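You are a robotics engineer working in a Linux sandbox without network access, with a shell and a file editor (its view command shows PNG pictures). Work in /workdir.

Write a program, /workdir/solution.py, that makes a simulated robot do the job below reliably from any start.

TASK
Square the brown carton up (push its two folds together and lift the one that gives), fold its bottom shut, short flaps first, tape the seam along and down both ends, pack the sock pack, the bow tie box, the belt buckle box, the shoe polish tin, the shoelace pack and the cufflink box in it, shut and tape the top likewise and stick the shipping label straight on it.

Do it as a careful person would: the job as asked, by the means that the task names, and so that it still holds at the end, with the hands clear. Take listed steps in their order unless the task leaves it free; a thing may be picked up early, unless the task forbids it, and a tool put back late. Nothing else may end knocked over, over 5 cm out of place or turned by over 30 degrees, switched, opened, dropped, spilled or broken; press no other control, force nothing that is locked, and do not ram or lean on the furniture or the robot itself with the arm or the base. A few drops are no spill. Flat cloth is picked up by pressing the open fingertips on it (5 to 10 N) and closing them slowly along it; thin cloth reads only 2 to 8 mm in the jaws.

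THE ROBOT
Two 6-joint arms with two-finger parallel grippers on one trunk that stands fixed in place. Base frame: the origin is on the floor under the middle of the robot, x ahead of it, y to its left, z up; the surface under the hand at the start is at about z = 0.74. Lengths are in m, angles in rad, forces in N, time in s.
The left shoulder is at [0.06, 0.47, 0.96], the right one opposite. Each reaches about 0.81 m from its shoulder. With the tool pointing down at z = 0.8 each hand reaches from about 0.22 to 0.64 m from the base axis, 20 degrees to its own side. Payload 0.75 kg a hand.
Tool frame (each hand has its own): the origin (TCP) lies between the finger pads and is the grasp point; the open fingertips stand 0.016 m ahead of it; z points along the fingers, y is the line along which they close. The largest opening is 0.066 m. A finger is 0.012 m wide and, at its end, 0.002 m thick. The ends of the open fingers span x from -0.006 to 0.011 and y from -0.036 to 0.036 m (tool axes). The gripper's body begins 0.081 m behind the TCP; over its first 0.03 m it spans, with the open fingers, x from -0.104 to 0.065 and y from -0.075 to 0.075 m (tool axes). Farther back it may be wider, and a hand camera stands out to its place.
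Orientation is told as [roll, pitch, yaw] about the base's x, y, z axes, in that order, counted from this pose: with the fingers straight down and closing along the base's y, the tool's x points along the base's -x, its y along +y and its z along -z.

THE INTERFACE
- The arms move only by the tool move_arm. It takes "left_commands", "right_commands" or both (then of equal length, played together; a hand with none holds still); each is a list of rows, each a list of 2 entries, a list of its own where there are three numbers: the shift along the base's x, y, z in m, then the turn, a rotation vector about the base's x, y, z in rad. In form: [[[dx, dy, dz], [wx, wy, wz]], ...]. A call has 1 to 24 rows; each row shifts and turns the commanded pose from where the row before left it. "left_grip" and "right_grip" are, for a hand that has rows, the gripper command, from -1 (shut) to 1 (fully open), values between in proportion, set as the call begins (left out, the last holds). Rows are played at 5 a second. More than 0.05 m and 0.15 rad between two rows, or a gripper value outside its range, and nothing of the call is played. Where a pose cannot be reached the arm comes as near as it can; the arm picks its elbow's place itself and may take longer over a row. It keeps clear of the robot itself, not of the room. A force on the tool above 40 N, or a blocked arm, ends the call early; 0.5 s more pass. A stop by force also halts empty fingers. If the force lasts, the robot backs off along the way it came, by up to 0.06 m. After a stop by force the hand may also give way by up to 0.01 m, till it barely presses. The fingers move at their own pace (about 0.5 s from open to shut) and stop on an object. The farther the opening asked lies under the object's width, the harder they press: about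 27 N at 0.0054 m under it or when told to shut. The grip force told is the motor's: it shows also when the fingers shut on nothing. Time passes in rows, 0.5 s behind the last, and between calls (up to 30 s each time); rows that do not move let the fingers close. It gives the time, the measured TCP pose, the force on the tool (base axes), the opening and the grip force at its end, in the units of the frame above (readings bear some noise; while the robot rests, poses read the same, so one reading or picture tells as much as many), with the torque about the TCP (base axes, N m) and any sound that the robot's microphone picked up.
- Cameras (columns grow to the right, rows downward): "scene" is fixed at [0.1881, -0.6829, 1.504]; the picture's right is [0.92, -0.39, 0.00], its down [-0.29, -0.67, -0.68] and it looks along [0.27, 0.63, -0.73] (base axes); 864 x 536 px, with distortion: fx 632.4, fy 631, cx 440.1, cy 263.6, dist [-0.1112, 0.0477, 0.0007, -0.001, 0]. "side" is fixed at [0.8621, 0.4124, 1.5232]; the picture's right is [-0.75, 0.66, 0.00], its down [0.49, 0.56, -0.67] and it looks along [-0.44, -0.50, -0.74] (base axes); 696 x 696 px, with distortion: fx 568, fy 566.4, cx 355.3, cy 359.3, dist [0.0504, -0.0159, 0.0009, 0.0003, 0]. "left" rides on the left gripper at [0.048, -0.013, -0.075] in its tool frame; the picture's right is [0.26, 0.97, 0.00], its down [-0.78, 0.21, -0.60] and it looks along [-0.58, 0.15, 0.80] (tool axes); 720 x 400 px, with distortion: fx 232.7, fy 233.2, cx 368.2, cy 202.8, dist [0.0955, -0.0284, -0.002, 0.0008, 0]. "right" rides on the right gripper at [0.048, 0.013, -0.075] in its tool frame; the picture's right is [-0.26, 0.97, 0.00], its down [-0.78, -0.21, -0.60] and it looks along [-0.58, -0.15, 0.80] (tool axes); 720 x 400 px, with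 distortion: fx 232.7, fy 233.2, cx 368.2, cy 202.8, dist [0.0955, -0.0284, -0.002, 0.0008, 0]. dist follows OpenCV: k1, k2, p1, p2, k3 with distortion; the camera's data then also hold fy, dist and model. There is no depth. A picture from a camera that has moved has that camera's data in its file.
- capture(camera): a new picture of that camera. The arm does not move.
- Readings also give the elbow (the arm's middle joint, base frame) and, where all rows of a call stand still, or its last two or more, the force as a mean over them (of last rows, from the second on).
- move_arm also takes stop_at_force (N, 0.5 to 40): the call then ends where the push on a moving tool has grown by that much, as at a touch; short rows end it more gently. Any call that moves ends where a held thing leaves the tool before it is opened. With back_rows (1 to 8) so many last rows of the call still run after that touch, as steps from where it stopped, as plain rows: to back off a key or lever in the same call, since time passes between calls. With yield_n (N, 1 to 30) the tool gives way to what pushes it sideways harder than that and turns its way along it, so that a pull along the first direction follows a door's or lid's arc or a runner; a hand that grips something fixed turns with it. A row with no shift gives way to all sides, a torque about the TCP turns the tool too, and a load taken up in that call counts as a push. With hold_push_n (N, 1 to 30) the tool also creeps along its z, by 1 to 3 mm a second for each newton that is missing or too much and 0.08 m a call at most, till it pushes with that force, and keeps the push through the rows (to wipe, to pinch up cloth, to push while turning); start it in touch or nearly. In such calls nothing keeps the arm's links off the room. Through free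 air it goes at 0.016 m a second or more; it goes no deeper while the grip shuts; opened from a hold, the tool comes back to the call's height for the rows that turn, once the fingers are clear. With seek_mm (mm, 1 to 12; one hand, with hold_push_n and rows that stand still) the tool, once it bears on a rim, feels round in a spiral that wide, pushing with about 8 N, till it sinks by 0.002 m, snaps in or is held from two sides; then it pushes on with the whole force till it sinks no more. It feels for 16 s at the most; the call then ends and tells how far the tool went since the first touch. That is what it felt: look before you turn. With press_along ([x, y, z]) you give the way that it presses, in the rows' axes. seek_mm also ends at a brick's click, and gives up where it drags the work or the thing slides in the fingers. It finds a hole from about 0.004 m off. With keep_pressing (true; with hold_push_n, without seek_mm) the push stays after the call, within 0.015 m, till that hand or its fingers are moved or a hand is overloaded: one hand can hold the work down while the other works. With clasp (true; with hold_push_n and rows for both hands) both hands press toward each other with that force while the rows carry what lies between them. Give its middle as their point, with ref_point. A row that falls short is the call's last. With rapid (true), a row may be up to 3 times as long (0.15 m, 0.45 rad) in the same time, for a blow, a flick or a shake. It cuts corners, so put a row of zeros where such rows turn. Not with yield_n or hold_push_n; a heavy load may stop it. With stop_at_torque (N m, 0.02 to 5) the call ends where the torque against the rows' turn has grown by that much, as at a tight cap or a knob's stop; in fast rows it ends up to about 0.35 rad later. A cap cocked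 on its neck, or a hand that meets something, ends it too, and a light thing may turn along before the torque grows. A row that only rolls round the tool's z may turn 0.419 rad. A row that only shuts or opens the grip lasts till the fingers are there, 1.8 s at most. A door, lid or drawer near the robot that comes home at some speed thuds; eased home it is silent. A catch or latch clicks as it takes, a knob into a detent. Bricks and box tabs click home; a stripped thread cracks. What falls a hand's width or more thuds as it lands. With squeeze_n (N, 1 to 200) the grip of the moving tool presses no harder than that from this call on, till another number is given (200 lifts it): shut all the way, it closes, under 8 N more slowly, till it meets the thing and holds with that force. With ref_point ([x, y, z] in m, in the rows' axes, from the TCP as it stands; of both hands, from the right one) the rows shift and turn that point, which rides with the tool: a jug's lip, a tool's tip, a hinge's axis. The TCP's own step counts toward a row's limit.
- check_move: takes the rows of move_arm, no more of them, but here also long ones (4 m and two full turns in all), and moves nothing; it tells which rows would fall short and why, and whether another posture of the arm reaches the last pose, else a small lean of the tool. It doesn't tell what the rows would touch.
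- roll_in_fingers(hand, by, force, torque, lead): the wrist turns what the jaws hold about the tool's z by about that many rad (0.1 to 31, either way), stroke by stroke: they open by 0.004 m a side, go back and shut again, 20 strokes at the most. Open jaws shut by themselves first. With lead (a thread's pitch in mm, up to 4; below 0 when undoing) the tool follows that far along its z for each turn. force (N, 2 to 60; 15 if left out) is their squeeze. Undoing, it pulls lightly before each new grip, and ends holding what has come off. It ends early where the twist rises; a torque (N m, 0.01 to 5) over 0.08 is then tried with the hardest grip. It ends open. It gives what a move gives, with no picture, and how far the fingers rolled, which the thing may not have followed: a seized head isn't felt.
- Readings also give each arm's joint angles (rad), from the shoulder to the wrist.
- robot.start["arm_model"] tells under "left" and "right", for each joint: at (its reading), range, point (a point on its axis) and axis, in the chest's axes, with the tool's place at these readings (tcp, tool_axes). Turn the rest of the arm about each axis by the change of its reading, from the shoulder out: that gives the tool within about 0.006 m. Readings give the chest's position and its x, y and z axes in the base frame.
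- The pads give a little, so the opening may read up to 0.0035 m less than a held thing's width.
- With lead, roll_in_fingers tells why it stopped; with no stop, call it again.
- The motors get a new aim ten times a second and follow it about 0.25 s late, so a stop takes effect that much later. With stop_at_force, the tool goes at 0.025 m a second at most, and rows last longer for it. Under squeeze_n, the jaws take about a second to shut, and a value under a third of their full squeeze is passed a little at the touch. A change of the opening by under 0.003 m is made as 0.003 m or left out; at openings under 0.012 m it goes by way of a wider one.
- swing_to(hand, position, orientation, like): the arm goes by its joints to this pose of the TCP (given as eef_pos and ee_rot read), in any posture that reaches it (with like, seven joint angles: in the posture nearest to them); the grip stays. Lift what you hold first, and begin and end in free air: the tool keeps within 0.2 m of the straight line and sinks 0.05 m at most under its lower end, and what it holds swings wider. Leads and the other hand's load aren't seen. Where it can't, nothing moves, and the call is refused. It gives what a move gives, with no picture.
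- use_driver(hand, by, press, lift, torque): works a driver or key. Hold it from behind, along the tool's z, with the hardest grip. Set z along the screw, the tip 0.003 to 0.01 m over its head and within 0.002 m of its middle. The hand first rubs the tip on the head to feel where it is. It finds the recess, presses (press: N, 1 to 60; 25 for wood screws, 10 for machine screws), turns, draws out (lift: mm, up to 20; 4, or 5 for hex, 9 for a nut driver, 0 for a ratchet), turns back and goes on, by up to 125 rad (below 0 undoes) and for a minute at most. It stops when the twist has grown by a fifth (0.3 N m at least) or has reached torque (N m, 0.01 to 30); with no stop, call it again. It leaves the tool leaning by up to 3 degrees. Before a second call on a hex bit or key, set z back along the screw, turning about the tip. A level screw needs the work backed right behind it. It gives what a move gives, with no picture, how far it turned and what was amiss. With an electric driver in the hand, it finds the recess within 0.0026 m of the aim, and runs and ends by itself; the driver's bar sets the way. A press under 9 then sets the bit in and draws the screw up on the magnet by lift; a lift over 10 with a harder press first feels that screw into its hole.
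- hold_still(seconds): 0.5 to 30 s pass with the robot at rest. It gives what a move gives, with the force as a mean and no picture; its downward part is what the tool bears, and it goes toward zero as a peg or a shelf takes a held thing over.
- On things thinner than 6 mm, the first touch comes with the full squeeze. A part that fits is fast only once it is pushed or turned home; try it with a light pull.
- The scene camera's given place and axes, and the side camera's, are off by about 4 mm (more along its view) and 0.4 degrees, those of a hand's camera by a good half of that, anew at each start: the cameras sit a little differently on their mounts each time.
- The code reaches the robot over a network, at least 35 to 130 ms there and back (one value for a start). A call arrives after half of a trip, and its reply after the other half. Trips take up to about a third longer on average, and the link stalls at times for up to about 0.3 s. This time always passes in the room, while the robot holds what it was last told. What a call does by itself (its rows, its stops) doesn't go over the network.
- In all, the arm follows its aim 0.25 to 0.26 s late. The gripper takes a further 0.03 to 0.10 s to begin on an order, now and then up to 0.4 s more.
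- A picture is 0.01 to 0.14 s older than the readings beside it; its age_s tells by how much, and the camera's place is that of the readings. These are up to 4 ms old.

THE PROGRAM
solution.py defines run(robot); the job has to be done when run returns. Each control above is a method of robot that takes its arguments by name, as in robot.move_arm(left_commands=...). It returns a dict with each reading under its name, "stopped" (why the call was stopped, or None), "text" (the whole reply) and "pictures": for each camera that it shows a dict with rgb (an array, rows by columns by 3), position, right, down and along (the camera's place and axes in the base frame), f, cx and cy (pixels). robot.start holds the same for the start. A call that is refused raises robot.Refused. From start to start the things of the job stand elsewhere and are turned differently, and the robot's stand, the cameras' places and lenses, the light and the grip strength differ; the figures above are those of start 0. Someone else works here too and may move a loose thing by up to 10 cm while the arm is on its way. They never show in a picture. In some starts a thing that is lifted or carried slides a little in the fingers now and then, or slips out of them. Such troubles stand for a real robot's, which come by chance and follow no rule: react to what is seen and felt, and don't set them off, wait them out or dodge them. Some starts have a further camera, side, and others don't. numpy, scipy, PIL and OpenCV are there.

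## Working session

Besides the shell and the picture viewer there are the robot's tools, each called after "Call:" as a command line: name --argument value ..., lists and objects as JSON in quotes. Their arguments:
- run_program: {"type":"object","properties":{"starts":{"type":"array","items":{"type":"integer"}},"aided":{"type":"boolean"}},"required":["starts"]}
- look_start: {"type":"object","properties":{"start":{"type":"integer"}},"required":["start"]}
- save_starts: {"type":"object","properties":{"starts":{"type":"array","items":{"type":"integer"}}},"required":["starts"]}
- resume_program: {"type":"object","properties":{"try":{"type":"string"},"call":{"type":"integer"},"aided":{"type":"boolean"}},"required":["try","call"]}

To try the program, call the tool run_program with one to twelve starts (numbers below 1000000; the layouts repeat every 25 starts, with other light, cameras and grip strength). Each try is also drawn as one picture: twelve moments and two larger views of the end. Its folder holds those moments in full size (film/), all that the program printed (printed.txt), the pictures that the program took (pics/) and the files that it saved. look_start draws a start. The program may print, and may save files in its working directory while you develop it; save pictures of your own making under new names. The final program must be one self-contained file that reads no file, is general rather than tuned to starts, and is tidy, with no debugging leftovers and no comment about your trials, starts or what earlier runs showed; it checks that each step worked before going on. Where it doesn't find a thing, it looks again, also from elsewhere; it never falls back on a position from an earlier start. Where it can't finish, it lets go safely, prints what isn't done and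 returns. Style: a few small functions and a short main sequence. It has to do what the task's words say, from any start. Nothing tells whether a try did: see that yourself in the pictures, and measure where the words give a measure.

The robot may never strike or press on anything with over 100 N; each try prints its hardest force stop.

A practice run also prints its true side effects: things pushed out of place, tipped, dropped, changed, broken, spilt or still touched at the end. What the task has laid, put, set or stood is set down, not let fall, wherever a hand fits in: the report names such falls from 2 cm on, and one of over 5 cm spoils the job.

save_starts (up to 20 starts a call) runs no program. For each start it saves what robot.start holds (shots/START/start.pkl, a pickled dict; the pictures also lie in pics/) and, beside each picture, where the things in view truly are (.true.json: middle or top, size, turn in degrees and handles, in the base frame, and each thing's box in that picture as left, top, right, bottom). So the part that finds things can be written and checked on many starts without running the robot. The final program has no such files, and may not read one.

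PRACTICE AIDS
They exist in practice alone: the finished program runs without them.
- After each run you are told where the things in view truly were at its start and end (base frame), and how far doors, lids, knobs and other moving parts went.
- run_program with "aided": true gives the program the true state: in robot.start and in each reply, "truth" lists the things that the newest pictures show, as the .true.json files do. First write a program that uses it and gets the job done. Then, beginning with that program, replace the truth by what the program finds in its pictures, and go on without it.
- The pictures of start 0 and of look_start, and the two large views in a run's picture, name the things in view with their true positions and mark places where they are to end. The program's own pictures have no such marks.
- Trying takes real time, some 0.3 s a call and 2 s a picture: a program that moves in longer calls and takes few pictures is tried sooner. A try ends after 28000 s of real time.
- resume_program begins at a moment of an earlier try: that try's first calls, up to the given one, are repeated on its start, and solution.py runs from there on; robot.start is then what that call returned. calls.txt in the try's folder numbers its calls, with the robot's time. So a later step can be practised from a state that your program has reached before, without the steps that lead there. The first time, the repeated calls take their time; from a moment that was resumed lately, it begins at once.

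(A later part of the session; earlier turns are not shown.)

Call:
run_program --starts '[83,85,89,90,91,92,93,95,96,97,98,99]' --aided true

```text
start 83: the program ran to its end; ended at 1971 s after 1066 calls; force stops 0; side effects: none; picture: runs/085_start83/film.png
truly, at the start (base frame, m): brown carton middle [0.43, -0.135, 0.742], turned -90.0 degrees; sock pack middle [0.305, 0.07, 0.759], turned -87.0 degrees; brown carton inside top [0.383, -0.135, 0.828], turned -90.0 degrees; bow tie box middle [0.4, 0.062, 0.753], turned 86.0 degrees; belt buckle box middle [0.394, 0.2, 0.752], turned 141.0 degrees; shoe polish tin middle [0.473, 0.175, 0.751], turned -90.0 degrees; shoelace pack middle [0.49, 0.057, 0.75], turned 12.0 degrees; cufflink box middle [0.304, 0.198, 0.755], turned 100.0 degrees; shipping label middle [0.59, 0.125, 0.815], turned -90.0 degrees; small sail middle [0.355, 0.281, 0.779], turned -90.0 degrees; small sail middle [0.355, 0.336, 0.779], turned -90.0 degrees; topmast middle [0.49, 0.255, 0.783], turned -70.0 degrees; brown carton left bottom flap middle [0.338, -0.1, 0.749], turned to 0.0 degrees (shut 90.0, open 0.0); brown carton front bottom flap middle [0.334, -0.135, 0.742], turned to 0.0 degrees (shut 90.0, open 0.0); sail stand middle [0.355, 0.335, 0.77], turned -90.0 degrees; small sail middle [0.355, 0.391, 0.779], turned -90.0 degrees
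truly, at the end (base frame, m): brown carton middle [0.428, 0.0, 0.795], turned -35.0 degrees; sock pack middle [0.394, -0.039, 0.766], turned 145.0 degrees; brown carton inside top [0.378, -0.071, 0.748], turned -35.0 degrees; bow tie box middle [0.352, -0.098, 0.76], turned -31.0 degrees; belt buckle box middle [0.403, -0.048, 0.797], turned 143.0 degrees; shoe polish tin middle [0.399, -0.045, 0.82], turned -162.0 degrees; shoelace pack middle [0.356, -0.1, 0.783], turned -35.0 degrees; cufflink box middle [0.359, -0.101, 0.808], turned 54.0 degrees; shipping label middle [0.406, -0.039, 0.85], turned -125.0 degrees; ship cabin middle [0.32, 0.815, 0.759], turned -82.0 degrees; lifeboat middle [0.305, 0.665, 0.748], turned -100.0 degrees; large sail middle [0.355, 0.931, 0.784], turned -90.0 degrees; model cannon middle [0.306, 0.532, 0.751], turned -115.0 degrees; sail stand middle [0.355, 0.985, 0.775], turned -90.0 degrees; ship hull middle [0.5, 0.645, 0.791], turned -90.0 degrees
truly, parts that move: brown carton left bottom flap turns from 90 (shut) to 0 (open) degrees: 0 at the start, 0 to 158.7 on the way, 89.7 at the end; brown carton front bottom flap turns from 90 (shut) to 0 (open) degrees: 0 at the start, -37.9 to 90.7 on the way, 90 at the end; brown carton left wall turns from 90 (shut) to 0 (open) degrees: 2 at the start, 2 to 135 on the way, 89.8 at the end; brown carton back bottom flap turns from 90 (shut) to 0 (open) degrees: 0 at the start, -41.8 to 90.7 on the way, 90 at the end; brown carton back wall turns from 90 (shut) to 0 (open) degrees: 178 at the start, 45 to 178 on the way, 90.2 at the end; brown carton right bottom flap turns from 90 (shut) to 0 (open) degrees: -0 at the start, -0 to 163.5 on the way, 89.9 at the end; brown carton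 left top flap turns from 90 (shut) to 0 (open) degrees: 0 at the start, 0 to 157.7 on the way, 93.2 at the end; brown carton right wall turns from 90 (shut) to 0 (open) degrees: 2 at the start, 2 to 135 on the way, 89.8 at the end
done 12

start 85: the program ran to its end; ended at 1961 s after 1057 calls; force stops 0; side effects: none; picture: runs/085_start85/film.png
truly, at the start (base frame, m): brown carton middle [0.418, -0.131, 0.742], turned -93.0 degrees; sock pack middle [0.353, 0.123, 0.759], turned -84.0 degrees; brown carton inside top [0.371, -0.129, 0.828], turned -93.0 degrees; bow tie box middle [0.464, 0.084, 0.753], turned -84.0 degrees; belt buckle box middle [0.437, 0.25, 0.752], turned 15.0 degrees; shoe polish tin middle [0.574, 0.196, 0.751], turned -96.0 degrees; shoelace pack middle [0.575, 0.038, 0.75], turned -111.0 degrees; cufflink box middle [0.343, 0.215, 0.755], turned -107.0 degrees; shipping label middle [0.673, 0.154, 0.815], turned -85.0 degrees; brown carton left bottom flap middle [0.327, -0.092, 0.749], turned to 0.0 degrees (shut 90.0, open 0.0); brown carton front bottom flap middle [0.322, -0.127, 0.742], turned to 0.0 degrees (shut 90.0, open 0.0); brown carton left wall middle [0.419, -0.096, 0.749], turned to 2.0 degrees (shut 90.0, open 0.0); small sail middle [0.405, 0.331, 0.779], turned -90.0 degrees; brown carton back bottom flap middle [0.314, -0.297, 0.752], turned to 0.0 degrees (shut 90.0, open 0.0); small sail middle [0.405, 0.386, 0.779], turned -90.0 degrees; brown carton left top flap middle [0.512, -0.1, 0.749], turned to 0.0 degrees (shut 90.0, open 0.0)
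truly, at the end (base frame, m): brown carton middle [0.438, -0.007, 0.795], turned -35.0 degrees; sock pack middle [0.419, -0.048, 0.766], turned 144.0 degrees; brown carton inside top [0.389, -0.078, 0.748], turned -35.0 degrees; bow tie box middle [0.376, -0.107, 0.76], turned -37.0 degrees; belt buckle box middle [0.419, -0.05, 0.797], turned 152.0 degrees; shoe polish tin middle [0.416, -0.051, 0.82], turned -134.0 degrees; shoelace pack middle [0.371, -0.106, 0.783], turned -36.0 degrees; cufflink box middle [0.374, -0.109, 0.808], turned 147.0 degrees; shipping label middle [0.419, -0.046, 0.85], turned -124.0 degrees; lifeboat middle [0.355, 0.715, 0.748], turned -100.0 degrees; ship cabin middle [0.37, 0.865, 0.759], turned -82.0 degrees; model cannon middle [0.356, 0.582, 0.751], turned -115.0 degrees; large sail middle [0.405, 0.981, 0.784], turned -90.0 degrees
truly, parts that move: brown carton left bottom flap turns from 90 (shut) to 0 (open) degrees: 0 at the start, 0 to 162.2 on the way, 89.7 at the end; brown carton front bottom flap turns from 90 (shut) to 0 (open) degrees: 0 at the start, -38.6 to 90.5 on the way, 90 at the end; brown carton left wall turns from 90 (shut) to 0 (open) degrees: 2 at the start, 2 to 135 on the way, 88.9 at the end; brown carton back bottom flap turns from 90 (shut) to 0 (open) degrees: 0 at the start, -42 to 90.5 on the way, 90 at the end; brown carton left top flap turns from 90 (shut) to 0 (open) degrees: 0 at the start, 0 to 162.1 on the way, 95.9 at the end; brown carton back wall turns from 90 (shut) to 0 (open) degrees: 178 at the start, 45 to 178 on the way, 91.1 at the end; brown carton front top flap turns from 90 (shut) to 0 (open) degrees: 0 at the start, -43.4 to 90.5 on the way, 90.5 at the end; brown carton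 right wall turns from 90 (shut) to 0 (open) degrees: 2 at the start, 2 to 94.3 on the way, 88.9 at the end
done 12

start 89: the program ran to its end; ended at 1918 s after 1036 calls; force stops 0; side effects: none; picture: runs/085_start89/film.png
truly, at the start (base frame, m): brown carton middle [0.48, -0.135, 0.742], turned -90.0 degrees; sock pack middle [0.355, 0.07, 0.759], turned -87.0 degrees; brown carton inside top [0.433, -0.135, 0.828], turned -90.0 degrees; bow tie box middle [0.441, 0.099, 0.753], turned 5.0 degrees; belt buckle box middle [0.51, 0.193, 0.752], turned -94.0 degrees; shoe polish tin middle [0.312, 0.247, 0.751], turned -89.0 degrees; shoelace pack middle [0.446, 0.033, 0.75], turned -7.0 degrees; cufflink box middle [0.543, 0.098, 0.755], turned 154.0 degrees; shipping label middle [0.64, 0.125, 0.815], turned -90.0 degrees; brown carton left bottom flap middle [0.388, -0.1, 0.749], turned to 0.0 degrees (shut 90.0, open 0.0); brown carton front bottom flap middle [0.384, -0.135, 0.742], turned to 0.0 degrees (shut 90.0, open 0.0); brown carton back bottom flap middle [0.384, -0.305, 0.752], turned to 0.0 degrees (shut 90.0, open 0.0); small sail middle [0.405, 0.281, 0.779], turned -90.0 degrees; brown carton left wall middle [0.48, -0.1, 0.749], turned to 2.0 degrees (shut 90.0, open 0.0); brown carton right bottom flap middle [0.388, -0.34, 0.745], turned to -0.0 degrees (shut 90.0, open 0.0); brown carton back wall middle [0.48, -0.305, 0.752], turned to 178.0 degrees (shut 90.0, open 0.0)
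truly, at the end (base frame, m): brown carton middle [0.437, 0.002, 0.795], turned -36.0 degrees; sock pack middle [0.409, -0.038, 0.766], turned -36.0 degrees; brown carton inside top [0.386, -0.068, 0.748], turned -36.0 degrees; bow tie box middle [0.368, -0.099, 0.76], turned 138.0 degrees; belt buckle box middle [0.412, -0.042, 0.797], turned -36.0 degrees; shoe polish tin middle [0.41, -0.042, 0.82], turned 165.0 degrees; shoelace pack middle [0.366, -0.098, 0.783], turned 143.0 degrees; cufflink box middle [0.367, -0.099, 0.808], turned 134.0 degrees; shipping label middle [0.412, -0.034, 0.85], turned -126.0 degrees; ship cabin middle [0.37, 0.815, 0.759], turned -82.0 degrees; lifeboat middle [0.355, 0.665, 0.748], turned -100.0 degrees; large sail middle [0.405, 0.931, 0.784], turned -90.0 degrees; model cannon middle [0.356, 0.532, 0.751], turned -115.0 degrees
truly, parts that move: brown carton left bottom flap turns from 90 (shut) to 0 (open) degrees: 0 at the start, 0 to 159.8 on the way, 89.7 at the end; brown carton front bottom flap turns from 90 (shut) to 0 (open) degrees: 0 at the start, -37.5 to 90.6 on the way, 90 at the end; brown carton back bottom flap turns from 90 (shut) to 0 (open) degrees: 0 at the start, -41.7 to 90.6 on the way, 90 at the end; brown carton left wall turns from 90 (shut) to 0 (open) degrees: 2 at the start, 2 to 135 on the way, 89.7 at the end; brown carton right bottom flap turns from 90 (shut) to 0 (open) degrees: -0 at the start, -0 to 156.2 on the way, 89.7 at the end; brown carton back wall turns from 90 (shut) to 0 (open) degrees: 178 at the start, 45 to 178 on the way, 90.3 at the end; brown carton right wall turns from 90 (shut) to 0 (open) degrees: 2 at the start, 2 to 135 on the way, 89.7 at the end; brown carton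 back top flap turns from 90 (shut) to 0 (open) degrees: 0 at the start, -38.3 to 90.6 on the way, 90.1 at the end
done 12

start 90: the program ran to its end; ended at 1982 s after 1073 calls; force stops 1, the hardest at 40 N; side effects: none; picture: runs/085_start90/film.png
truly, at the start (base frame, m): brown carton middle [0.368, -0.096, 0.742], turned -77.0 degrees; sock pack middle [0.302, 0.104, 0.759], turned 171.0 degrees; brown carton inside top [0.323, -0.106, 0.828], turned -77.0 degrees; bow tie box middle [0.39, 0.122, 0.753], turned -88.0 degrees; belt buckle box middle [0.391, 0.226, 0.752], turned -105.0 degrees; shoe polish tin middle [0.479, 0.17, 0.751], turned -17.0 degrees; shoelace pack middle [0.545, 0.075, 0.75], turned 17.0 degrees; cufflink box middle [0.299, 0.234, 0.755], turned 126.0 degrees; shipping label middle [0.587, 0.196, 0.815], turned -99.0 degrees; brown carton left wall middle [0.361, -0.062, 0.749], turned to 2.0 degrees (shut 90.0, open 0.0); brown carton left bottom flap middle [0.271, -0.082, 0.749], turned to 0.0 degrees (shut 90.0, open 0.0); brown carton front bottom flap middle [0.274, -0.117, 0.742], turned to 0.0 degrees (shut 90.0, open 0.0); small sail middle [0.355, 0.331, 0.779], turned -90.0 degrees; brown carton left top flap middle [0.451, -0.041, 0.749], turned to 0.0 degrees (shut 90.0, open 0.0); brown carton front top flap middle [0.462, -0.075, 0.742], turned to 0.0 degrees (shut 90.0, open 0.0); topmast middle [0.49, 0.305, 0.783], turned -70.0 degrees
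truly, at the end (base frame, m): brown carton middle [0.436, 0.005, 0.795], turned -34.0 degrees; sock pack middle [0.405, -0.035, 0.766], turned 138.0 degrees; brown carton inside top [0.387, -0.067, 0.748], turned -34.0 degrees; bow tie box middle [0.369, -0.097, 0.76], turned -35.0 degrees; belt buckle box middle [0.408, -0.034, 0.797], turned -35.0 degrees; shoe polish tin middle [0.408, -0.037, 0.82], turned -91.0 degrees; shoelace pack middle [0.369, -0.094, 0.783], turned -33.0 degrees; cufflink box middle [0.371, -0.097, 0.808], turned 56.0 degrees; shipping label middle [0.413, -0.037, 0.85], turned -125.0 degrees; lifeboat middle [0.305, 0.715, 0.748], turned -100.0 degrees; ship cabin middle [0.32, 0.865, 0.759], turned -82.0 degrees; model cannon middle [0.306, 0.582, 0.751], turned -115.0 degrees; large sail middle [0.355, 0.981, 0.784], turned -90.0 degrees; ship hull middle [0.5, 0.695, 0.791], turned -90.0 degrees; small sail middle [0.355, 0.441, 0.779], turned -90.0 degrees
truly, parts that move: brown carton left wall turns from 90 (shut) to 0 (open) degrees: 2 at the start, 2 to 135 on the way, 89.1 at the end; brown carton left bottom flap turns from 90 (shut) to 0 (open) degrees: 0 at the start, 0 to 158.1 on the way, 89.7 at the end; brown carton front bottom flap turns from 90 (shut) to 0 (open) degrees: 0 at the start, -38.4 to 90.6 on the way, 90 at the end; brown carton left top flap turns from 90 (shut) to 0 (open) degrees: 0 at the start, 0 to 157 on the way, 93 at the end; brown carton front top flap turns from 90 (shut) to 0 (open) degrees: 0 at the start, -44.7 to 90.5 on the way, 90.4 at the end; brown carton back wall turns from 90 (shut) to 0 (open) degrees: 178 at the start, 45 to 178 on the way, 90.9 at the end; brown carton back bottom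 flap turns from 90 (shut) to 0 (open) degrees: 0 at the start, -42.6 to 90.5 on the way, 90 at the end; brown carton right bottom flap turns from 90 (shut) to 0 (open) degrees: -0 at the start, -0 to 160.8 on the way, 89.7 at the end
done 12

start 91: the program ran to its end; ended at 2106 s after 1137 calls; force stops 0; side effects: none; picture: runs/085_start91/film.png
truly, at the start (base frame, m): brown carton middle [0.494, -0.139, 0.742], turned -85.0 degrees; sock pack middle [0.298, -0.032, 0.759], turned -97.0 degrees; brown carton inside top [0.447, -0.143, 0.828], turned -85.0 degrees; bow tie box middle [0.393, 0.075, 0.753], turned -97.0 degrees; belt buckle box middle [0.387, 0.19, 0.752], turned -93.0 degrees; shoe polish tin middle [0.461, 0.173, 0.751], turned -83.0 degrees; shoelace pack middle [0.501, 0.043, 0.75], turned -88.0 degrees; cufflink box middle [0.294, 0.176, 0.755], turned -76.0 degrees; shipping label middle [0.584, 0.16, 0.815], turned -77.0 degrees; small sail middle [0.355, 0.281, 0.779], turned -90.0 degrees; small sail middle [0.355, 0.336, 0.779], turned -90.0 degrees; topmast middle [0.49, 0.255, 0.783], turned -70.0 degrees; brown carton back bottom flap middle [0.412, -0.317, 0.752], turned to 0.0 degrees (shut 90.0, open 0.0); brown carton front bottom flap middle [0.398, -0.147, 0.742], turned to 0.0 degrees (shut 90.0, open 0.0); brown carton left bottom flap middle [0.399, -0.112, 0.749], turned to 0.0 degrees (shut 90.0, open 0.0); brown carton back wall middle [0.508, -0.308, 0.752], turned to 178.0 degrees (shut 90.0, open 0.0)
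truly, at the end (base frame, m): brown carton middle [0.435, 0.003, 0.795], turned -36.0 degrees; sock pack middle [0.41, -0.037, 0.766], turned -35.0 degrees; brown carton inside top [0.385, -0.068, 0.748], turned -36.0 degrees; bow tie box middle [0.368, -0.097, 0.76], turned -36.0 degrees; belt buckle box middle [0.411, -0.037, 0.797], turned -32.0 degrees; shoe polish tin middle [0.405, -0.036, 0.82], turned -126.0 degrees; shoelace pack middle [0.365, -0.095, 0.783], turned -33.0 degrees; cufflink box middle [0.363, -0.094, 0.808], turned 55.0 degrees; shipping label middle [0.413, -0.034, 0.85], turned -125.0 degrees; lifeboat middle [0.305, 0.665, 0.748], turned -100.0 degrees; model cannon middle [0.306, 0.532, 0.751], turned -115.0 degrees
truly, parts that move: brown carton back bottom flap turns from 90 (shut) to 0 (open) degrees: 0 at the start, -41.9 to 90.6 on the way, 90 at the end; brown carton front bottom flap turns from 90 (shut) to 0 (open) degrees: 0 at the start, -38.2 to 90.7 on the way, 90 at the end; brown carton left bottom flap turns from 90 (shut) to 0 (open) degrees: 0 at the start, 0 to 159.5 on the way, 89.7 at the end; brown carton back wall turns from 90 (shut) to 0 (open) degrees: 178 at the start, 45 to 178 on the way, 90.6 at the end; brown carton left wall turns from 90 (shut) to 0 (open) degrees: 2 at the start, 2 to 135 on the way, 89.4 at the end; brown carton back top flap turns from 90 (shut) to 0 (open) degrees: 0 at the start, -38.5 to 90.6 on the way, 90 at the end; brown carton front top flap turns from 90 (shut) to 0 (open) degrees: 0 at the start, -38.9 to 90.5 on the way, 90.5 at the end; brown carton left top flap turns from 90 (shut) to 0 (open) degrees: 0 at the start, 0 to 159.6 on the way, 94.2 at the end
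done 12

start 92: the program ran to its end; ended at 844 s after 378 calls; force stops 0; side effects: none; picture: runs/085_start92/film.png
truly, at the start (base frame, m): brown carton middle [0.379, -0.165, 0.742], turned -85.0 degrees; sock pack middle [0.309, 0.064, 0.759], turned -84.0 degrees; brown carton inside top [0.333, -0.169, 0.828], turned -85.0 degrees; bow tie box middle [0.398, 0.057, 0.753], turned -87.0 degrees; belt buckle box middle [0.364, 0.16, 0.752], turned -174.0 degrees; shoe polish tin middle [0.476, 0.168, 0.751], turned -74.0 degrees; shoelace pack middle [0.507, 0.046, 0.75], turned 107.0 degrees; cufflink box middle [0.285, 0.179, 0.755], turned 26.0 degrees; shipping label middle [0.618, 0.115, 0.815], turned -74.0 degrees; brown carton back wall middle [0.395, -0.334, 0.752], turned to 178.0 degrees (shut 90.0, open 0.0); brown carton left wall middle [0.376, -0.13, 0.749], turned to 2.0 degrees (shut 90.0, open 0.0); brown carton back top flap middle [0.49, -0.326, 0.752], turned to 0.0 degrees (shut 90.0, open 0.0); brown carton front top flap middle [0.475, -0.157, 0.742], turned to 0.0 degrees (shut 90.0, open 0.0); brown carton left top flap middle [0.468, -0.122, 0.749], turned to 0.0 degrees (shut 90.0, open 0.0); brown carton right wall middle [0.398, -0.37, 0.745], turned to 2.0 degrees (shut 90.0, open 0.0); brown carton back bottom flap middle [0.299, -0.343, 0.752], turned to 0.0 degrees (shut 90.0, open 0.0)
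truly, at the end (base frame, m): brown carton middle [0.329, -0.136, 0.879], turned -33.0 degrees; sock pack middle [0.26, 0.255, 0.759], turned -140.0 degrees; brown carton inside top [0.376, -0.064, 0.926], turned -33.0 degrees; bow tie box middle [0.575, 0.24, 0.753], turned -92.0 degrees; belt buckle box middle [0.364, 0.16, 0.752], turned -174.0 degrees; shoe polish tin middle [0.476, 0.168, 0.751], turned -74.0 degrees; shoelace pack middle [0.505, 0.07, 0.75], turned 107.0 degrees; cufflink box middle [0.285, 0.179, 0.755], turned 26.0 degrees; shipping label middle [0.618, 0.115, 0.815], turned -74.0 degrees; lifeboat middle [0.305, 0.665, 0.748], turned -100.0 degrees; large sail middle [0.355, 0.931, 0.784], turned -90.0 degrees; model cannon middle [0.306, 0.532, 0.751], turned -115.0 degrees; sail stand middle [0.355, 0.985, 0.775], turned -90.0 degrees; ship hull middle [0.5, 0.645, 0.791], turned -90.0 degrees
truly, parts that move: brown carton back wall turns from 90 (shut) to 0 (open) degrees: 178 at the start, 45 to 178 on the way, 89.9 at the end; brown carton left wall turns from 90 (shut) to 0 (open) degrees: 2 at the start, 2 to 135 on the way, 90.1 at the end; brown carton back top flap turns from 90 (shut) to 0 (open) degrees: 0 at the start, 0 to 0.1 on the way, 0.1 at the end; brown carton front top flap turns from 90 (shut) to 0 (open) degrees: 0 at the start, 0 to 2.2 on the way, 2.2 at the end; brown carton left top flap turns from 90 (shut) to 0 (open) degrees: 0 at the start, 0 to 0 on the way, -0 at the end; brown carton right wall turns from 90 (shut) to 0 (open) degrees: 2 at the start, 2 to 135 on the way, 90.1 at the end; brown carton back bottom flap turns from 90 (shut) to 0 (open) degrees: 0 at the start, -41.6 to 90.5 on the way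, 51.6 at the end; brown carton right top flap turns from 90 (shut) to 0 (open) degrees: -0 at the start, -0 to -0 on the way, 0 at the end
FAILED 4 fold the bottom shut Unreachable('the right hand cannot reach [ 0.39 -0.06  1.  ]')

start 93: the program ran to its end; ended at 1130 s after 518 calls; force stops 0; side effects: none; picture: runs/085_start93/film.png
truly, at the start (base frame, m): brown carton middle [0.452, -0.074, 0.742], turned -101.0 degrees; sock pack middle [0.353, 0.14, 0.759], turned -92.0 degrees; brown carton inside top [0.405, -0.066, 0.828], turned -101.0 degrees; bow tie box middle [0.439, 0.126, 0.753], turned -88.0 degrees; belt buckle box middle [0.44, 0.236, 0.752], turned 107.0 degrees; shoe polish tin middle [0.567, 0.239, 0.751], turned -81.0 degrees; shoelace pack middle [0.535, 0.151, 0.75], turned 0.0 degrees; cufflink box middle [0.333, 0.249, 0.755], turned -54.0 degrees; shipping label middle [0.637, 0.109, 0.815], turned -76.0 degrees; small sail middle [0.405, 0.331, 0.779], turned -90.0 degrees; small sail middle [0.405, 0.386, 0.779], turned -90.0 degrees; brown carton left bottom flap middle [0.367, -0.023, 0.749], turned to 0.0 degrees (shut 90.0, open 0.0); brown carton front bottom flap middle [0.357, -0.056, 0.742], turned to 0.0 degrees (shut 90.0, open 0.0); topmast middle [0.54, 0.305, 0.783], turned -70.0 degrees; sail stand middle [0.405, 0.385, 0.77], turned -90.0 degrees; small sail middle [0.405, 0.441, 0.779], turned -90.0 degrees
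truly, at the end (base frame, m): brown carton middle [0.343, -0.14, 0.879], turned -29.0 degrees; sock pack middle [0.324, 0.16, 0.759], turned 1.0 degrees; brown carton inside top [0.385, -0.064, 0.926], turned -29.0 degrees; bow tie box middle [0.628, 0.378, 0.753], turned -153.0 degrees; belt buckle box middle [0.44, 0.236, 0.752], turned 107.0 degrees; shoe polish tin middle [0.567, 0.239, 0.751], turned -81.0 degrees; shoelace pack middle [0.535, 0.151, 0.75], turned 0.0 degrees; cufflink box middle [0.333, 0.249, 0.755], turned -54.0 degrees; shipping label middle [0.637, 0.109, 0.815], turned -76.0 degrees; lifeboat middle [0.355, 0.715, 0.748], turned -100.0 degrees; ship cabin middle [0.37, 0.865, 0.759], turned -82.0 degrees; model cannon middle [0.356, 0.582, 0.751], turned -115.0 degrees; large sail middle [0.405, 0.981, 0.784], turned -90.0 degrees
truly, parts that move: brown carton left bottom flap turns from 90 (shut) to 0 (open) degrees: 0 at the start, 0 to 164.3 on the way, 97.7 at the end; brown carton front bottom flap turns from 90 (shut) to 0 (open) degrees: 0 at the start, -39.9 to 90.7 on the way, 53.7 at the end; brown carton back bottom flap turns from 90 (shut) to 0 (open) degrees: 0 at the start, -42.4 to 90.6 on the way, 53.6 at the end; brown carton left wall turns from 90 (shut) to 0 (open) degrees: 2 at the start, 2 to 94.1 on the way, 87.7 at the end; brown carton right bottom flap turns from 90 (shut) to 0 (open) degrees: -0 at the start, -0 to 161.6 on the way, 95.6 at the end; brown carton back wall turns from 90 (shut) to 0 (open) degrees: 178 at the start, 45 to 178 on the way, 92.3 at the end; brown carton right wall turns from 90 (shut) to 0 (open) degrees: 2 at the start, 2 to 135 on the way, 87.7 at the end; brown carton back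 top flap turns from 90 (shut) to 0 (open) degrees: 0 at the start, -1.4 to 1.5 on the way, -0.2 at the end
FAILED 5 tape the bottom Trouble('the tape gun has slipped from the hand')

start 95: the program ran to its end; ended at 1750 s after 934 calls; force stops 0; side effects: none; picture: runs/085_start95/film.png
truly, at the start (base frame, m): brown carton middle [0.456, -0.088, 0.742], turned -86.0 degrees; sock pack middle [0.338, 0.168, 0.759], turned -107.0 degrees; brown carton inside top [0.409, -0.092, 0.828], turned -86.0 degrees; bow tie box middle [0.44, 0.103, 0.753], turned -104.0 degrees; belt buckle box middle [0.432, 0.252, 0.752], turned -89.0 degrees; shoe polish tin middle [0.517, 0.205, 0.751], turned 60.0 degrees; shoelace pack middle [0.544, 0.097, 0.75], turned -123.0 degrees; cufflink box middle [0.612, 0.327, 0.755], turned -158.0 degrees; shipping label middle [0.661, 0.183, 0.815], turned -84.0 degrees; brown carton left bottom flap middle [0.361, -0.059, 0.749], turned to 0.0 degrees (shut 90.0, open 0.0); brown carton front bottom flap middle [0.36, -0.095, 0.742], turned to 0.0 degrees (shut 90.0, open 0.0); brown carton left wall middle [0.454, -0.053, 0.749], turned to 2.0 degrees (shut 90.0, open 0.0); brown carton back bottom flap middle [0.371, -0.264, 0.752], turned to 0.0 degrees (shut 90.0, open 0.0); brown carton back wall middle [0.467, -0.258, 0.752], turned to 178.0 degrees (shut 90.0, open 0.0); brown carton right bottom flap middle [0.377, -0.299, 0.745], turned to -0.0 degrees (shut 90.0, open 0.0); brown carton left top flap middle [0.546, -0.047, 0.749], turned to 0.0 degrees (shut 90.0, open 0.0)
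truly, at the end (base frame, m): brown carton middle [0.334, -0.134, 0.879], turned -41.0 degrees; sock pack middle [0.338, 0.168, 0.759], turned -107.0 degrees; brown carton inside top [0.391, -0.069, 0.926], turned -41.0 degrees; bow tie box middle [0.433, 0.153, 0.753], turned 9.0 degrees; belt buckle box middle [0.432, 0.252, 0.752], turned -89.0 degrees; shoe polish tin middle [0.517, 0.205, 0.751], turned 60.0 degrees; shoelace pack middle [0.546, 0.127, 0.75], turned -161.0 degrees; cufflink box middle [0.612, 0.327, 0.755], turned -158.0 degrees; shipping label middle [0.661, 0.183, 0.815], turned -84.0 degrees; ship cabin middle [0.37, 0.865, 0.759], turned -82.0 degrees; large sail middle [0.405, 0.982, 0.784], turned -90.0 degrees
truly, parts that move: brown carton left bottom flap turns from 90 (shut) to 0 (open) degrees: 0 at the start, 0 to 158.1 on the way, 94.3 at the end; brown carton front bottom flap turns from 90 (shut) to 0 (open) degrees: 0 at the start, -37.4 to 90.6 on the way, 90.5 at the end; brown carton left wall turns from 90 (shut) to 0 (open) degrees: 2 at the start, 2 to 135 on the way, 90.5 at the end; brown carton back bottom flap turns from 90 (shut) to 0 (open) degrees: 0 at the start, -42.7 to 90.7 on the way, 90.5 at the end; brown carton back wall turns from 90 (shut) to 0 (open) degrees: 178 at the start, 45 to 178 on the way, 89.5 at the end; brown carton right bottom flap turns from 90 (shut) to 0 (open) degrees: -0 at the start, -0 to 162 on the way, 95.7 at the end; brown carton left top flap turns from 90 (shut) to 0 (open) degrees: 0 at the start, 0 to 0.1 on the way, 0 at the end; brown carton right wall turns from 90 (shut) to 0 (open) degrees: 2 at the start, 2 to 135 on the way, 90.5 at the end
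FAILED 5 tape the bottom Unreachable('the right hand cannot reach [0.19 0.11 1.06]')

start 96: the program ran to its end; ended at 1919 s after 1048 calls; force stops 0; side effects: none; picture: runs/085_start96/film.png
truly, at the start (base frame, m): brown carton middle [0.431, -0.093, 0.742], turned -87.0 degrees; sock pack middle [0.293, 0.097, 0.759], turned -100.0 degrees; brown carton inside top [0.384, -0.095, 0.828], turned -87.0 degrees; bow tie box middle [0.39, 0.114, 0.753], turned -89.0 degrees; belt buckle box middle [0.376, 0.227, 0.752], turned -101.0 degrees; shoe polish tin middle [0.463, 0.222, 0.751], turned -121.0 degrees; shoelace pack middle [0.492, 0.114, 0.75], turned -88.0 degrees; cufflink box middle [0.298, 0.201, 0.755], turned -76.0 degrees; shipping label middle [0.589, 0.131, 0.815], turned -61.0 degrees; small sail middle [0.355, 0.331, 0.779], turned -90.0 degrees; small sail middle [0.355, 0.386, 0.779], turned -90.0 degrees; topmast middle [0.49, 0.305, 0.783], turned -70.0 degrees; sail stand middle [0.355, 0.385, 0.77], turned -90.0 degrees; topmast middle [0.49, 0.365, 0.783], turned -80.0 degrees; small sail middle [0.355, 0.441, 0.779], turned -90.0 degrees; brown carton front bottom flap middle [0.335, -0.098, 0.742], turned to 0.0 degrees (shut 90.0, open 0.0)
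truly, at the end (base frame, m): brown carton middle [0.431, 0.0, 0.795], turned -35.0 degrees; sock pack middle [0.402, -0.045, 0.766], turned 144.0 degrees; brown carton inside top [0.381, -0.071, 0.748], turned -35.0 degrees; bow tie box middle [0.36, -0.1, 0.76], turned 150.0 degrees; belt buckle box middle [0.406, -0.044, 0.797], turned -31.0 degrees; shoe polish tin middle [0.406, -0.044, 0.82], turned 112.0 degrees; shoelace pack middle [0.365, -0.103, 0.783], turned -36.0 degrees; cufflink box middle [0.363, -0.1, 0.808], turned -127.0 degrees; shipping label middle [0.408, -0.042, 0.85], turned -125.0 degrees; ship hull middle [0.5, 0.695, 0.791], turned -90.0 degrees; small sail middle [0.355, 0.441, 0.779], turned -90.0 degrees
truly, parts that move: brown carton front bottom flap turns from 90 (shut) to 0 (open) degrees: 0 at the start, -37.9 to 90.7 on the way, 90 at the end; brown carton left bottom flap turns from 90 (shut) to 0 (open) degrees: 0 at the start, 0 to 159.6 on the way, 89.7 at the end; brown carton back bottom flap turns from 90 (shut) to 0 (open) degrees: 0 at the start, -42.7 to 90.7 on the way, 90 at the end; brown carton left wall turns from 90 (shut) to 0 (open) degrees: 2 at the start, 2 to 135 on the way, 89.7 at the end; brown carton back wall turns from 90 (shut) to 0 (open) degrees: 178 at the start, 45 to 178 on the way, 90.3 at the end; brown carton back top flap turns from 90 (shut) to 0 (open) degrees: 0 at the start, -38.6 to 90.5 on the way, 90.1 at the end; brown carton front top flap turns from 90 (shut) to 0 (open) degrees: 0 at the start, -42.4 to 90.5 on the way, 90.5 at the end; brown carton right top flap turns from 90 (shut) to 0 (open) degrees: -0 at the start, -0 to 158.8 on the way, 93.7 at the end
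done 12

start 97: the program ran to its end; ended at 1931 s after 1054 calls; force stops 0; side effects: none; picture: runs/085_start97/film.png
truly, at the start (base frame, m): brown carton middle [0.48, -0.085, 0.742], turned -90.0 degrees; sock pack middle [0.355, 0.12, 0.759], turned -87.0 degrees; brown carton inside top [0.433, -0.085, 0.828], turned -90.0 degrees; bow tie box middle [0.44, 0.12, 0.753], turned -92.0 degrees; belt buckle box middle [0.44, 0.227, 0.752], turned -87.0 degrees; shoe polish tin middle [0.523, 0.225, 0.751], turned -90.0 degrees; shoelace pack middle [0.542, 0.14, 0.75], turned -146.0 degrees; cufflink box middle [0.335, 0.243, 0.755], turned -34.0 degrees; shipping label middle [0.64, 0.175, 0.815], turned -90.0 degrees; small sail middle [0.405, 0.332, 0.779], turned -90.0 degrees; small sail middle [0.405, 0.387, 0.779], turned -90.0 degrees; topmast middle [0.54, 0.305, 0.783], turned -70.0 degrees; sail stand middle [0.405, 0.385, 0.77], turned -90.0 degrees; small sail middle [0.405, 0.442, 0.779], turned -90.0 degrees; topmast middle [0.54, 0.365, 0.783], turned -80.0 degrees; brown carton left bottom flap middle [0.388, -0.05, 0.749], turned to 0.0 degrees (shut 90.0, open 0.0)
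truly, at the end (base frame, m): brown carton middle [0.432, 0.001, 0.795], turned -35.0 degrees; sock pack middle [0.403, -0.042, 0.766], turned 134.0 degrees; brown carton inside top [0.382, -0.07, 0.748], turned -35.0 degrees; bow tie box middle [0.362, -0.096, 0.76], turned -34.0 degrees; belt buckle box middle [0.404, -0.039, 0.797], turned 157.0 degrees; shoe polish tin middle [0.401, -0.037, 0.82], turned -169.0 degrees; shoelace pack middle [0.363, -0.097, 0.783], turned 145.0 degrees; cufflink box middle [0.362, -0.098, 0.808], turned -125.0 degrees; shipping label middle [0.403, -0.035, 0.85], turned -125.0 degrees; lifeboat middle [0.355, 0.715, 0.748], turned -100.0 degrees; ship cabin middle [0.37, 0.865, 0.759], turned -82.0 degrees; model cannon middle [0.356, 0.582, 0.751], turned -115.0 degrees; large sail middle [0.405, 0.982, 0.784], turned -90.0 degrees
truly, parts that move: brown carton left bottom flap turns from 90 (shut) to 0 (open) degrees: 0 at the start, 0 to 156.2 on the way, 89.7 at the end; brown carton front bottom flap turns from 90 (shut) to 0 (open) degrees: 0 at the start, -36.9 to 90.6 on the way, 90 at the end; brown carton back bottom flap turns from 90 (shut) to 0 (open) degrees: 0 at the start, -42.9 to 90.5 on the way, 90 at the end; brown carton left wall turns from 90 (shut) to 0 (open) degrees: 2 at the start, 2 to 135 on the way, 90.9 at the end; brown carton right bottom flap turns from 90 (shut) to 0 (open) degrees: -0 at the start, -0 to 162.3 on the way, 89.7 at the end; brown carton back wall turns from 90 (shut) to 0 (open) degrees: 178 at the start, 45 to 178 on the way, 89.1 at the end; brown carton right wall turns from 90 (shut) to 0 (open) degrees: 2 at the start, 2 to 135 on the way, 90.9 at the end; brown carton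 back top flap turns from 90 (shut) to 0 (open) degrees: 0 at the start, -37.7 to 90.6 on the way, 90.1 at the end
done 12

start 98: the program ran to its end; ended at 1741 s after 884 calls; force stops 0; side effects: none; picture: runs/085_start98/film.png
truly, at the start (base frame, m): brown carton middle [0.48, -0.085, 0.742], turned -90.0 degrees; sock pack middle [0.342, 0.091, 0.759], turned 6.0 degrees; brown carton inside top [0.433, -0.085, 0.828], turned -90.0 degrees; bow tie box middle [0.44, 0.12, 0.753], turned -92.0 degrees; belt buckle box middle [0.44, 0.227, 0.752], turned -87.0 degrees; shoe polish tin middle [0.53, 0.202, 0.751], turned 49.0 degrees; shoelace pack middle [0.527, 0.082, 0.75], turned 97.0 degrees; cufflink box middle [0.366, 0.241, 0.755], turned 98.0 degrees; shipping label middle [0.64, 0.175, 0.815], turned -90.0 degrees; brown carton left bottom flap middle [0.388, -0.05, 0.749], turned to 0.0 degrees (shut 90.0, open 0.0); brown carton front bottom flap middle [0.384, -0.085, 0.742], turned to 0.0 degrees (shut 90.0, open 0.0); brown carton back bottom flap middle [0.384, -0.255, 0.752], turned to 0.0 degrees (shut 90.0, open 0.0); brown carton left wall middle [0.48, -0.05, 0.749], turned to 2.0 degrees (shut 90.0, open 0.0); brown carton right bottom flap middle [0.388, -0.29, 0.745], turned to -0.0 degrees (shut 90.0, open 0.0); brown carton back wall middle [0.48, -0.255, 0.752], turned to 178.0 degrees (shut 90.0, open 0.0); brown carton right wall middle [0.48, -0.29, 0.745], turned to 2.0 degrees (shut 90.0, open 0.0)
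truly, at the end (base frame, m): brown carton middle [0.43, -0.002, 0.795], turned -36.0 degrees; sock pack middle [0.4, -0.044, 0.766], turned 145.0 degrees; brown carton inside top [0.38, -0.072, 0.748], turned -36.0 degrees; bow tie box middle [0.358, -0.099, 0.76], turned -36.0 degrees; belt buckle box middle [0.443, 0.218, 0.765], turned -71.0 degrees; shoe polish tin middle [0.53, 0.202, 0.751], turned 49.0 degrees; shoelace pack middle [0.353, -0.096, 0.79], turned 144.0 degrees; cufflink box middle [0.364, 0.241, 0.755], turned 96.0 degrees; shipping label middle [0.64, 0.175, 0.815], turned -90.0 degrees; lifeboat middle [0.355, 0.715, 0.748], turned -100.0 degrees; ship cabin middle [0.37, 0.865, 0.759], turned -82.0 degrees; model cannon middle [0.356, 0.582, 0.751], turned -115.0 degrees; large sail middle [0.405, 0.981, 0.784], turned -90.0 degrees
truly, parts that move: brown carton left bottom flap turns from 90 (shut) to 0 (open) degrees: 0 at the start, 0 to 159.8 on the way, 90 at the end; brown carton front bottom flap turns from 90 (shut) to 0 (open) degrees: 0 at the start, -40.7 to 90.7 on the way, 90.3 at the end; brown carton back bottom flap turns from 90 (shut) to 0 (open) degrees: 0 at the start, -42.9 to 90.6 on the way, 90.2 at the end; brown carton left wall turns from 90 (shut) to 0 (open) degrees: 2 at the start, 2 to 135 on the way, 90.4 at the end; brown carton right bottom flap turns from 90 (shut) to 0 (open) degrees: -0 at the start, -0 to 162 on the way, 90 at the end; brown carton back wall turns from 90 (shut) to 0 (open) degrees: 178 at the start, 45 to 178 on the way, 89.6 at the end; brown carton right wall turns from 90 (shut) to 0 (open) degrees: 2 at the start, 2 to 135 on the way, 90.4 at the end; brown carton back top flap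 turns from 90 (shut) to 0 (open) degrees: 0 at the start, -37.7 to 2.4 on the way, -16.8 at the end
FAILED 9 pack the goods Trouble('there is no room to grasp the belt buckle box')

start 99: the program ran to its end; ended at 2668 s after 1453 calls; force stops 0; side effects: none; picture: runs/085_start99/film.png
truly, at the start (base frame, m): brown carton middle [0.43, -0.035, 0.742], turned -90.0 degrees; sock pack middle [0.289, 0.184, 0.759], turned 62.0 degrees; brown carton inside top [0.383, -0.035, 0.828], turned -90.0 degrees; bow tie box middle [0.507, 0.162, 0.753], turned 92.0 degrees; belt buckle box middle [0.39, 0.277, 0.752], turned -87.0 degrees; shoe polish tin middle [0.467, 0.264, 0.751], turned 97.0 degrees; shoelace pack middle [0.601, 0.116, 0.75], turned -1.0 degrees; cufflink box middle [0.305, 0.275, 0.755], turned -95.0 degrees; shipping label middle [0.59, 0.225, 0.815], turned -90.0 degrees; small sail middle [0.355, 0.381, 0.779], turned -90.0 degrees; topmast middle [0.49, 0.355, 0.783], turned -70.0 degrees; small sail middle [0.355, 0.436, 0.779], turned -90.0 degrees; topmast middle [0.49, 0.415, 0.783], turned -80.0 degrees; brown carton back bottom flap middle [0.334, -0.205, 0.752], turned to 0.0 degrees (shut 90.0, open 0.0); brown carton front bottom flap middle [0.334, -0.035, 0.742], turned to 0.0 degrees (shut 90.0, open 0.0); brown carton left bottom flap middle [0.338, 0.0, 0.749], turned to 0.0 degrees (shut 90.0, open 0.0)
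truly, at the end (base frame, m): brown carton middle [0.437, 0.004, 0.795], turned -36.0 degrees; brown carton inside top [0.386, -0.066, 0.748], turned -36.0 degrees; bow tie box middle [0.364, -0.097, 0.76], turned -36.0 degrees; belt buckle box middle [0.411, -0.04, 0.797], turned 144.0 degrees; shoe polish tin middle [0.407, -0.038, 0.82], turned 25.0 degrees; cufflink box middle [0.371, -0.099, 0.808], turned 147.0 degrees; shipping label middle [0.414, -0.038, 0.85], turned -126.0 degrees; lifeboat middle [0.305, 0.765, 0.748], turned -100.0 degrees; model cannon middle [0.306, 0.632, 0.751], turned -115.0 degrees; ship cabin middle [0.32, 0.915, 0.759], turned -82.0 degrees; large sail middle [0.355, 1.031, 0.784], turned -90.0 degrees; small sail middle [0.355, 0.491, 0.779], turned -90.0 degrees; ship hull middle [0.5, 0.745, 0.791], turned -90.0 degrees
truly, parts that move: brown carton back bottom flap turns from 90 (shut) to 0 (open) degrees: 0 at the start, -42.9 to 90.5 on the way, 90 at the end; brown carton front bottom flap turns from 90 (shut) to 0 (open) degrees: 0 at the start, -37.2 to 90.6 on the way, 90 at the end; brown carton left bottom flap turns from 90 (shut) to 0 (open) degrees: 0 at the start, 0 to 164.3 on the way, 89.7 at the end; brown carton back wall turns from 90 (shut) to 0 (open) degrees: 178 at the start, 45 to 178 on the way, 91.6 at the end; brown carton right bottom flap turns from 90 (shut) to 0 (open) degrees: -0 at the start, -0 to 158.3 on the way, 89.8 at the end; brown carton left wall turns from 90 (shut) to 0 (open) degrees: 2 at the start, 2 to 94.4 on the way, 88.4 at the end; brown carton right wall turns from 90 (shut) to 0 (open) degrees: 2 at the start, 2 to 135 on the way, 88.4 at the end; brown carton back top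 flap turns from 90 (shut) to 0 (open) degrees: 0 at the start, -37.8 to 90.5 on the way, 90 at the end
done 12
```

```bash
cd /workdir && ./sm 085 | tail -80 && wc src/*.py
```

```text
== runs/085_start83 G=26.0
 [0@0] [1@71] PU PU PU [2@185] [3@214] [4@255] [5@341] seat0.25 snap g3 g0 [6@465] [7@507] [8@539] [9@576] SL FR [10@743] [11@827] seat0.24 snap snap g2 g0 [12@951] ref skew0.90
== runs/085_start85 G=33.3
 [0@0] [1@71] PU PU SL FR PU [2@197] [3@230] [4@269] [5@355] seat0.31 snap g3 g0 [6@479] [7@523] [8@554] [9@592] [10@740] [11@824] seat0.33 snap snap snap snap g3 g0 [12@951] skew1.76
== runs/085_start89 G=25.2
 [0@0] [1@71] PU PU SL [2@175] [3@205] [4@244] [5@330] seat0.06 snap g3 g0 [6@450] [7@492] [8@523] [9@562] [10@713] [11@797] seat0.14 snap snap g3 g0 [12@921] ref skew0.19
== runs/085_start90 G=32.7
 [0@0] [1@72] PU PU [2@160] [3@188] [4@225] [5@310] seat0.08 snap g7 g2 g0 [6@440] [7@483] [8@513] [9@550] F40581 SL FR slip658 set_down!666 is_packed!668 [10@750] [11@833] seat0.01 snap snap snap body924 g8 g2 g0 [12@964] ref skew0.11
== runs/085_start91 G=33.3
 [0@0] [1@72] PU PU PU SL [2@204] [3@232] [4@269] [5@392] 
  T410 'the right hand cannot reach [ 0.42 -0.53  0.81]' tape>take_gun>go>track>follow>solve
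  seat0.14 snap g3 g0 [6@555] [7@597] [8@627] [9@662] [10@810] [11@894] seat-0.0 snap snap snap snap g3 g0 [12@1021] ref skew1.03
== runs/085_start92 G=17.7
 [0@0] [1@70] PU PU PU [2@176] [3@206] [4@245] 
  T331 'the right hand cannot reach [ 0.39 -0.06  1.  ]' t_up>carry_and_spread>travel>posture>posture>solve
  
  T347 'the right hand cannot reach [ 0.39 -0.06  1.  ]' t_up>carry_and_spread>travel>posture>posture>solve
  
  T361 'the right hand cannot reach [ 0.39 -0.06  1.  ]' t_up>carry_and_spread>travel>posture>posture>solve
  
  T378 'the right hand cannot reach [ 0.39 -0.06  1.  ]' t_up>carry_and_spread>travel>posture>posture>solve
 
== runs/085_start93 G=32.9
 [0@0] [1@70] PU PU SL [2@174] [3@205] [4@247] [5@333] 
  T350 'the right hand cannot reach [ 0.47 -0.52  0.8 ]' tape>take_gun>go>track>follow>solve
  
  T394 'the tape gun has slipped from the hand' tape>lay_tape>measure_seat
  
  T447 'the tape gun has slipped from the hand' tape>lay_tape>measure_seat
  
  T503 'the tape gun has slipped from the hand' tape>lay_tape>measure_seat
 
== runs/085_start95 G=21.7
 [0@0] [1@72] PU PU SL SL SL [2@299] [3@329] [4@366] [5@452] seat0.25 roll_up!516 snap g18 g17 g17 g17 g17 seat0.27 snap 
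  T643 'the right hand cannot reach [0.2  0.1  1.06]' ape>lay_tape>roll_down>servo>go>track>follow>solve
  snap seat0.27 
  T734 'the right hand cannot reach [0.2  0.11 1.06]' ape>lay_tape>roll_down>servo>go>track>follow>solve
  snap seat0.27 
  T825 'the right hand cannot reach [0.2  0.11 1.06]' ape>lay_tape>roll_down>servo>go>track>follow>solve
  snap seat0.26 
  T920 'the right hand cannot reach [0.19 0.11 1.06]' ape>lay_tape>roll_down>servo>go>track>follow>solve
  snap
== runs/085_start96 G=26.5
 [0@0] [1@72] PU PU PU [2@197] [3@227] [4@263] [5@348] seat0.28 snap g3 g0 [6@476] [7@519] [8@550] [9@587] [10@736] [11@817] seat0.28 snap snap snap g3 g0 [12@941] skew0.60
== runs/085_start97 G=25.3
 [0@0] [1@71] PU PU PU [2@178] [3@208] [4@248] [5@334] seat0.12 snap g3 g0 [6@466] [7@509] [8@539] [9@578] [10@739] [11@824] seat0.10 snap snap g3 g0 [12@945] ref skew0.75
== runs/085_start98 G=33.1
 [0@0] [1@70] PU PU PU [2@185] [3@217] [4@258] [5@342] seat0.24 
  T429 'the right hand cannot reach [0.12 0.12 1.01]' tape>lay_tape>roll_down>go>track>follow>solve
  snap seat0.00 snap g3 g0 [6@620] [7@664] [8@695] [9@732] 
  T840 'there is no room to grasp the belt buckle box' pack>stow>make_way
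  
  T855 'there is no room to grasp the belt buckle box' pack>stow>make_way
  
  T868 'there is no room to grasp the belt buckle box' pack>stow>make_way
  
  T884 'there is no room to grasp the belt buckle box' pack>stow>make_way
 
== runs/085_start99 G=22.4
 [0@0] [1@71] SL FR PU SL FR PU [2@189] [3@222] [4@258] [5@342] seat0.24 roll_up!402 snap g18 g17 g17 g17 g17 seat0.22 snap snap g5 g2 g2 g2 g2 seat0.24 roll_up!654 g5 g2 g2 g2 g2 
  T708 'the tape does not cover the seam and both ends' tape
  seat0.11 snap g3 g0 [6@846] [7@890] [8@923] [9@960] slip996 set_down!1005 is_packed!1007 [10@1134] [11@1216] seat0.25 snap snap snap g3 g0 [12@1343] ref skew0.30
   45   255  2674 src/a_geometry.py
  153   781 10736 src/b_arm.py
   86   511  6228 src/c_plan.py
  143   695 12214 src/d_vision.py
  105   682  8835 src/e_things.py
   90   496  6877 src/f_survey.py
  183  1073 14005 src/g_goods.py
  133   849 11509 src/h_square.py
   68   374  5452 src/i_flaps.py
  142   801 10627 src/j_tape.py
   57   369  4669 src/k_label.py
   28   133  1417 src/z_main.py
 1233  7019 95243 total
```

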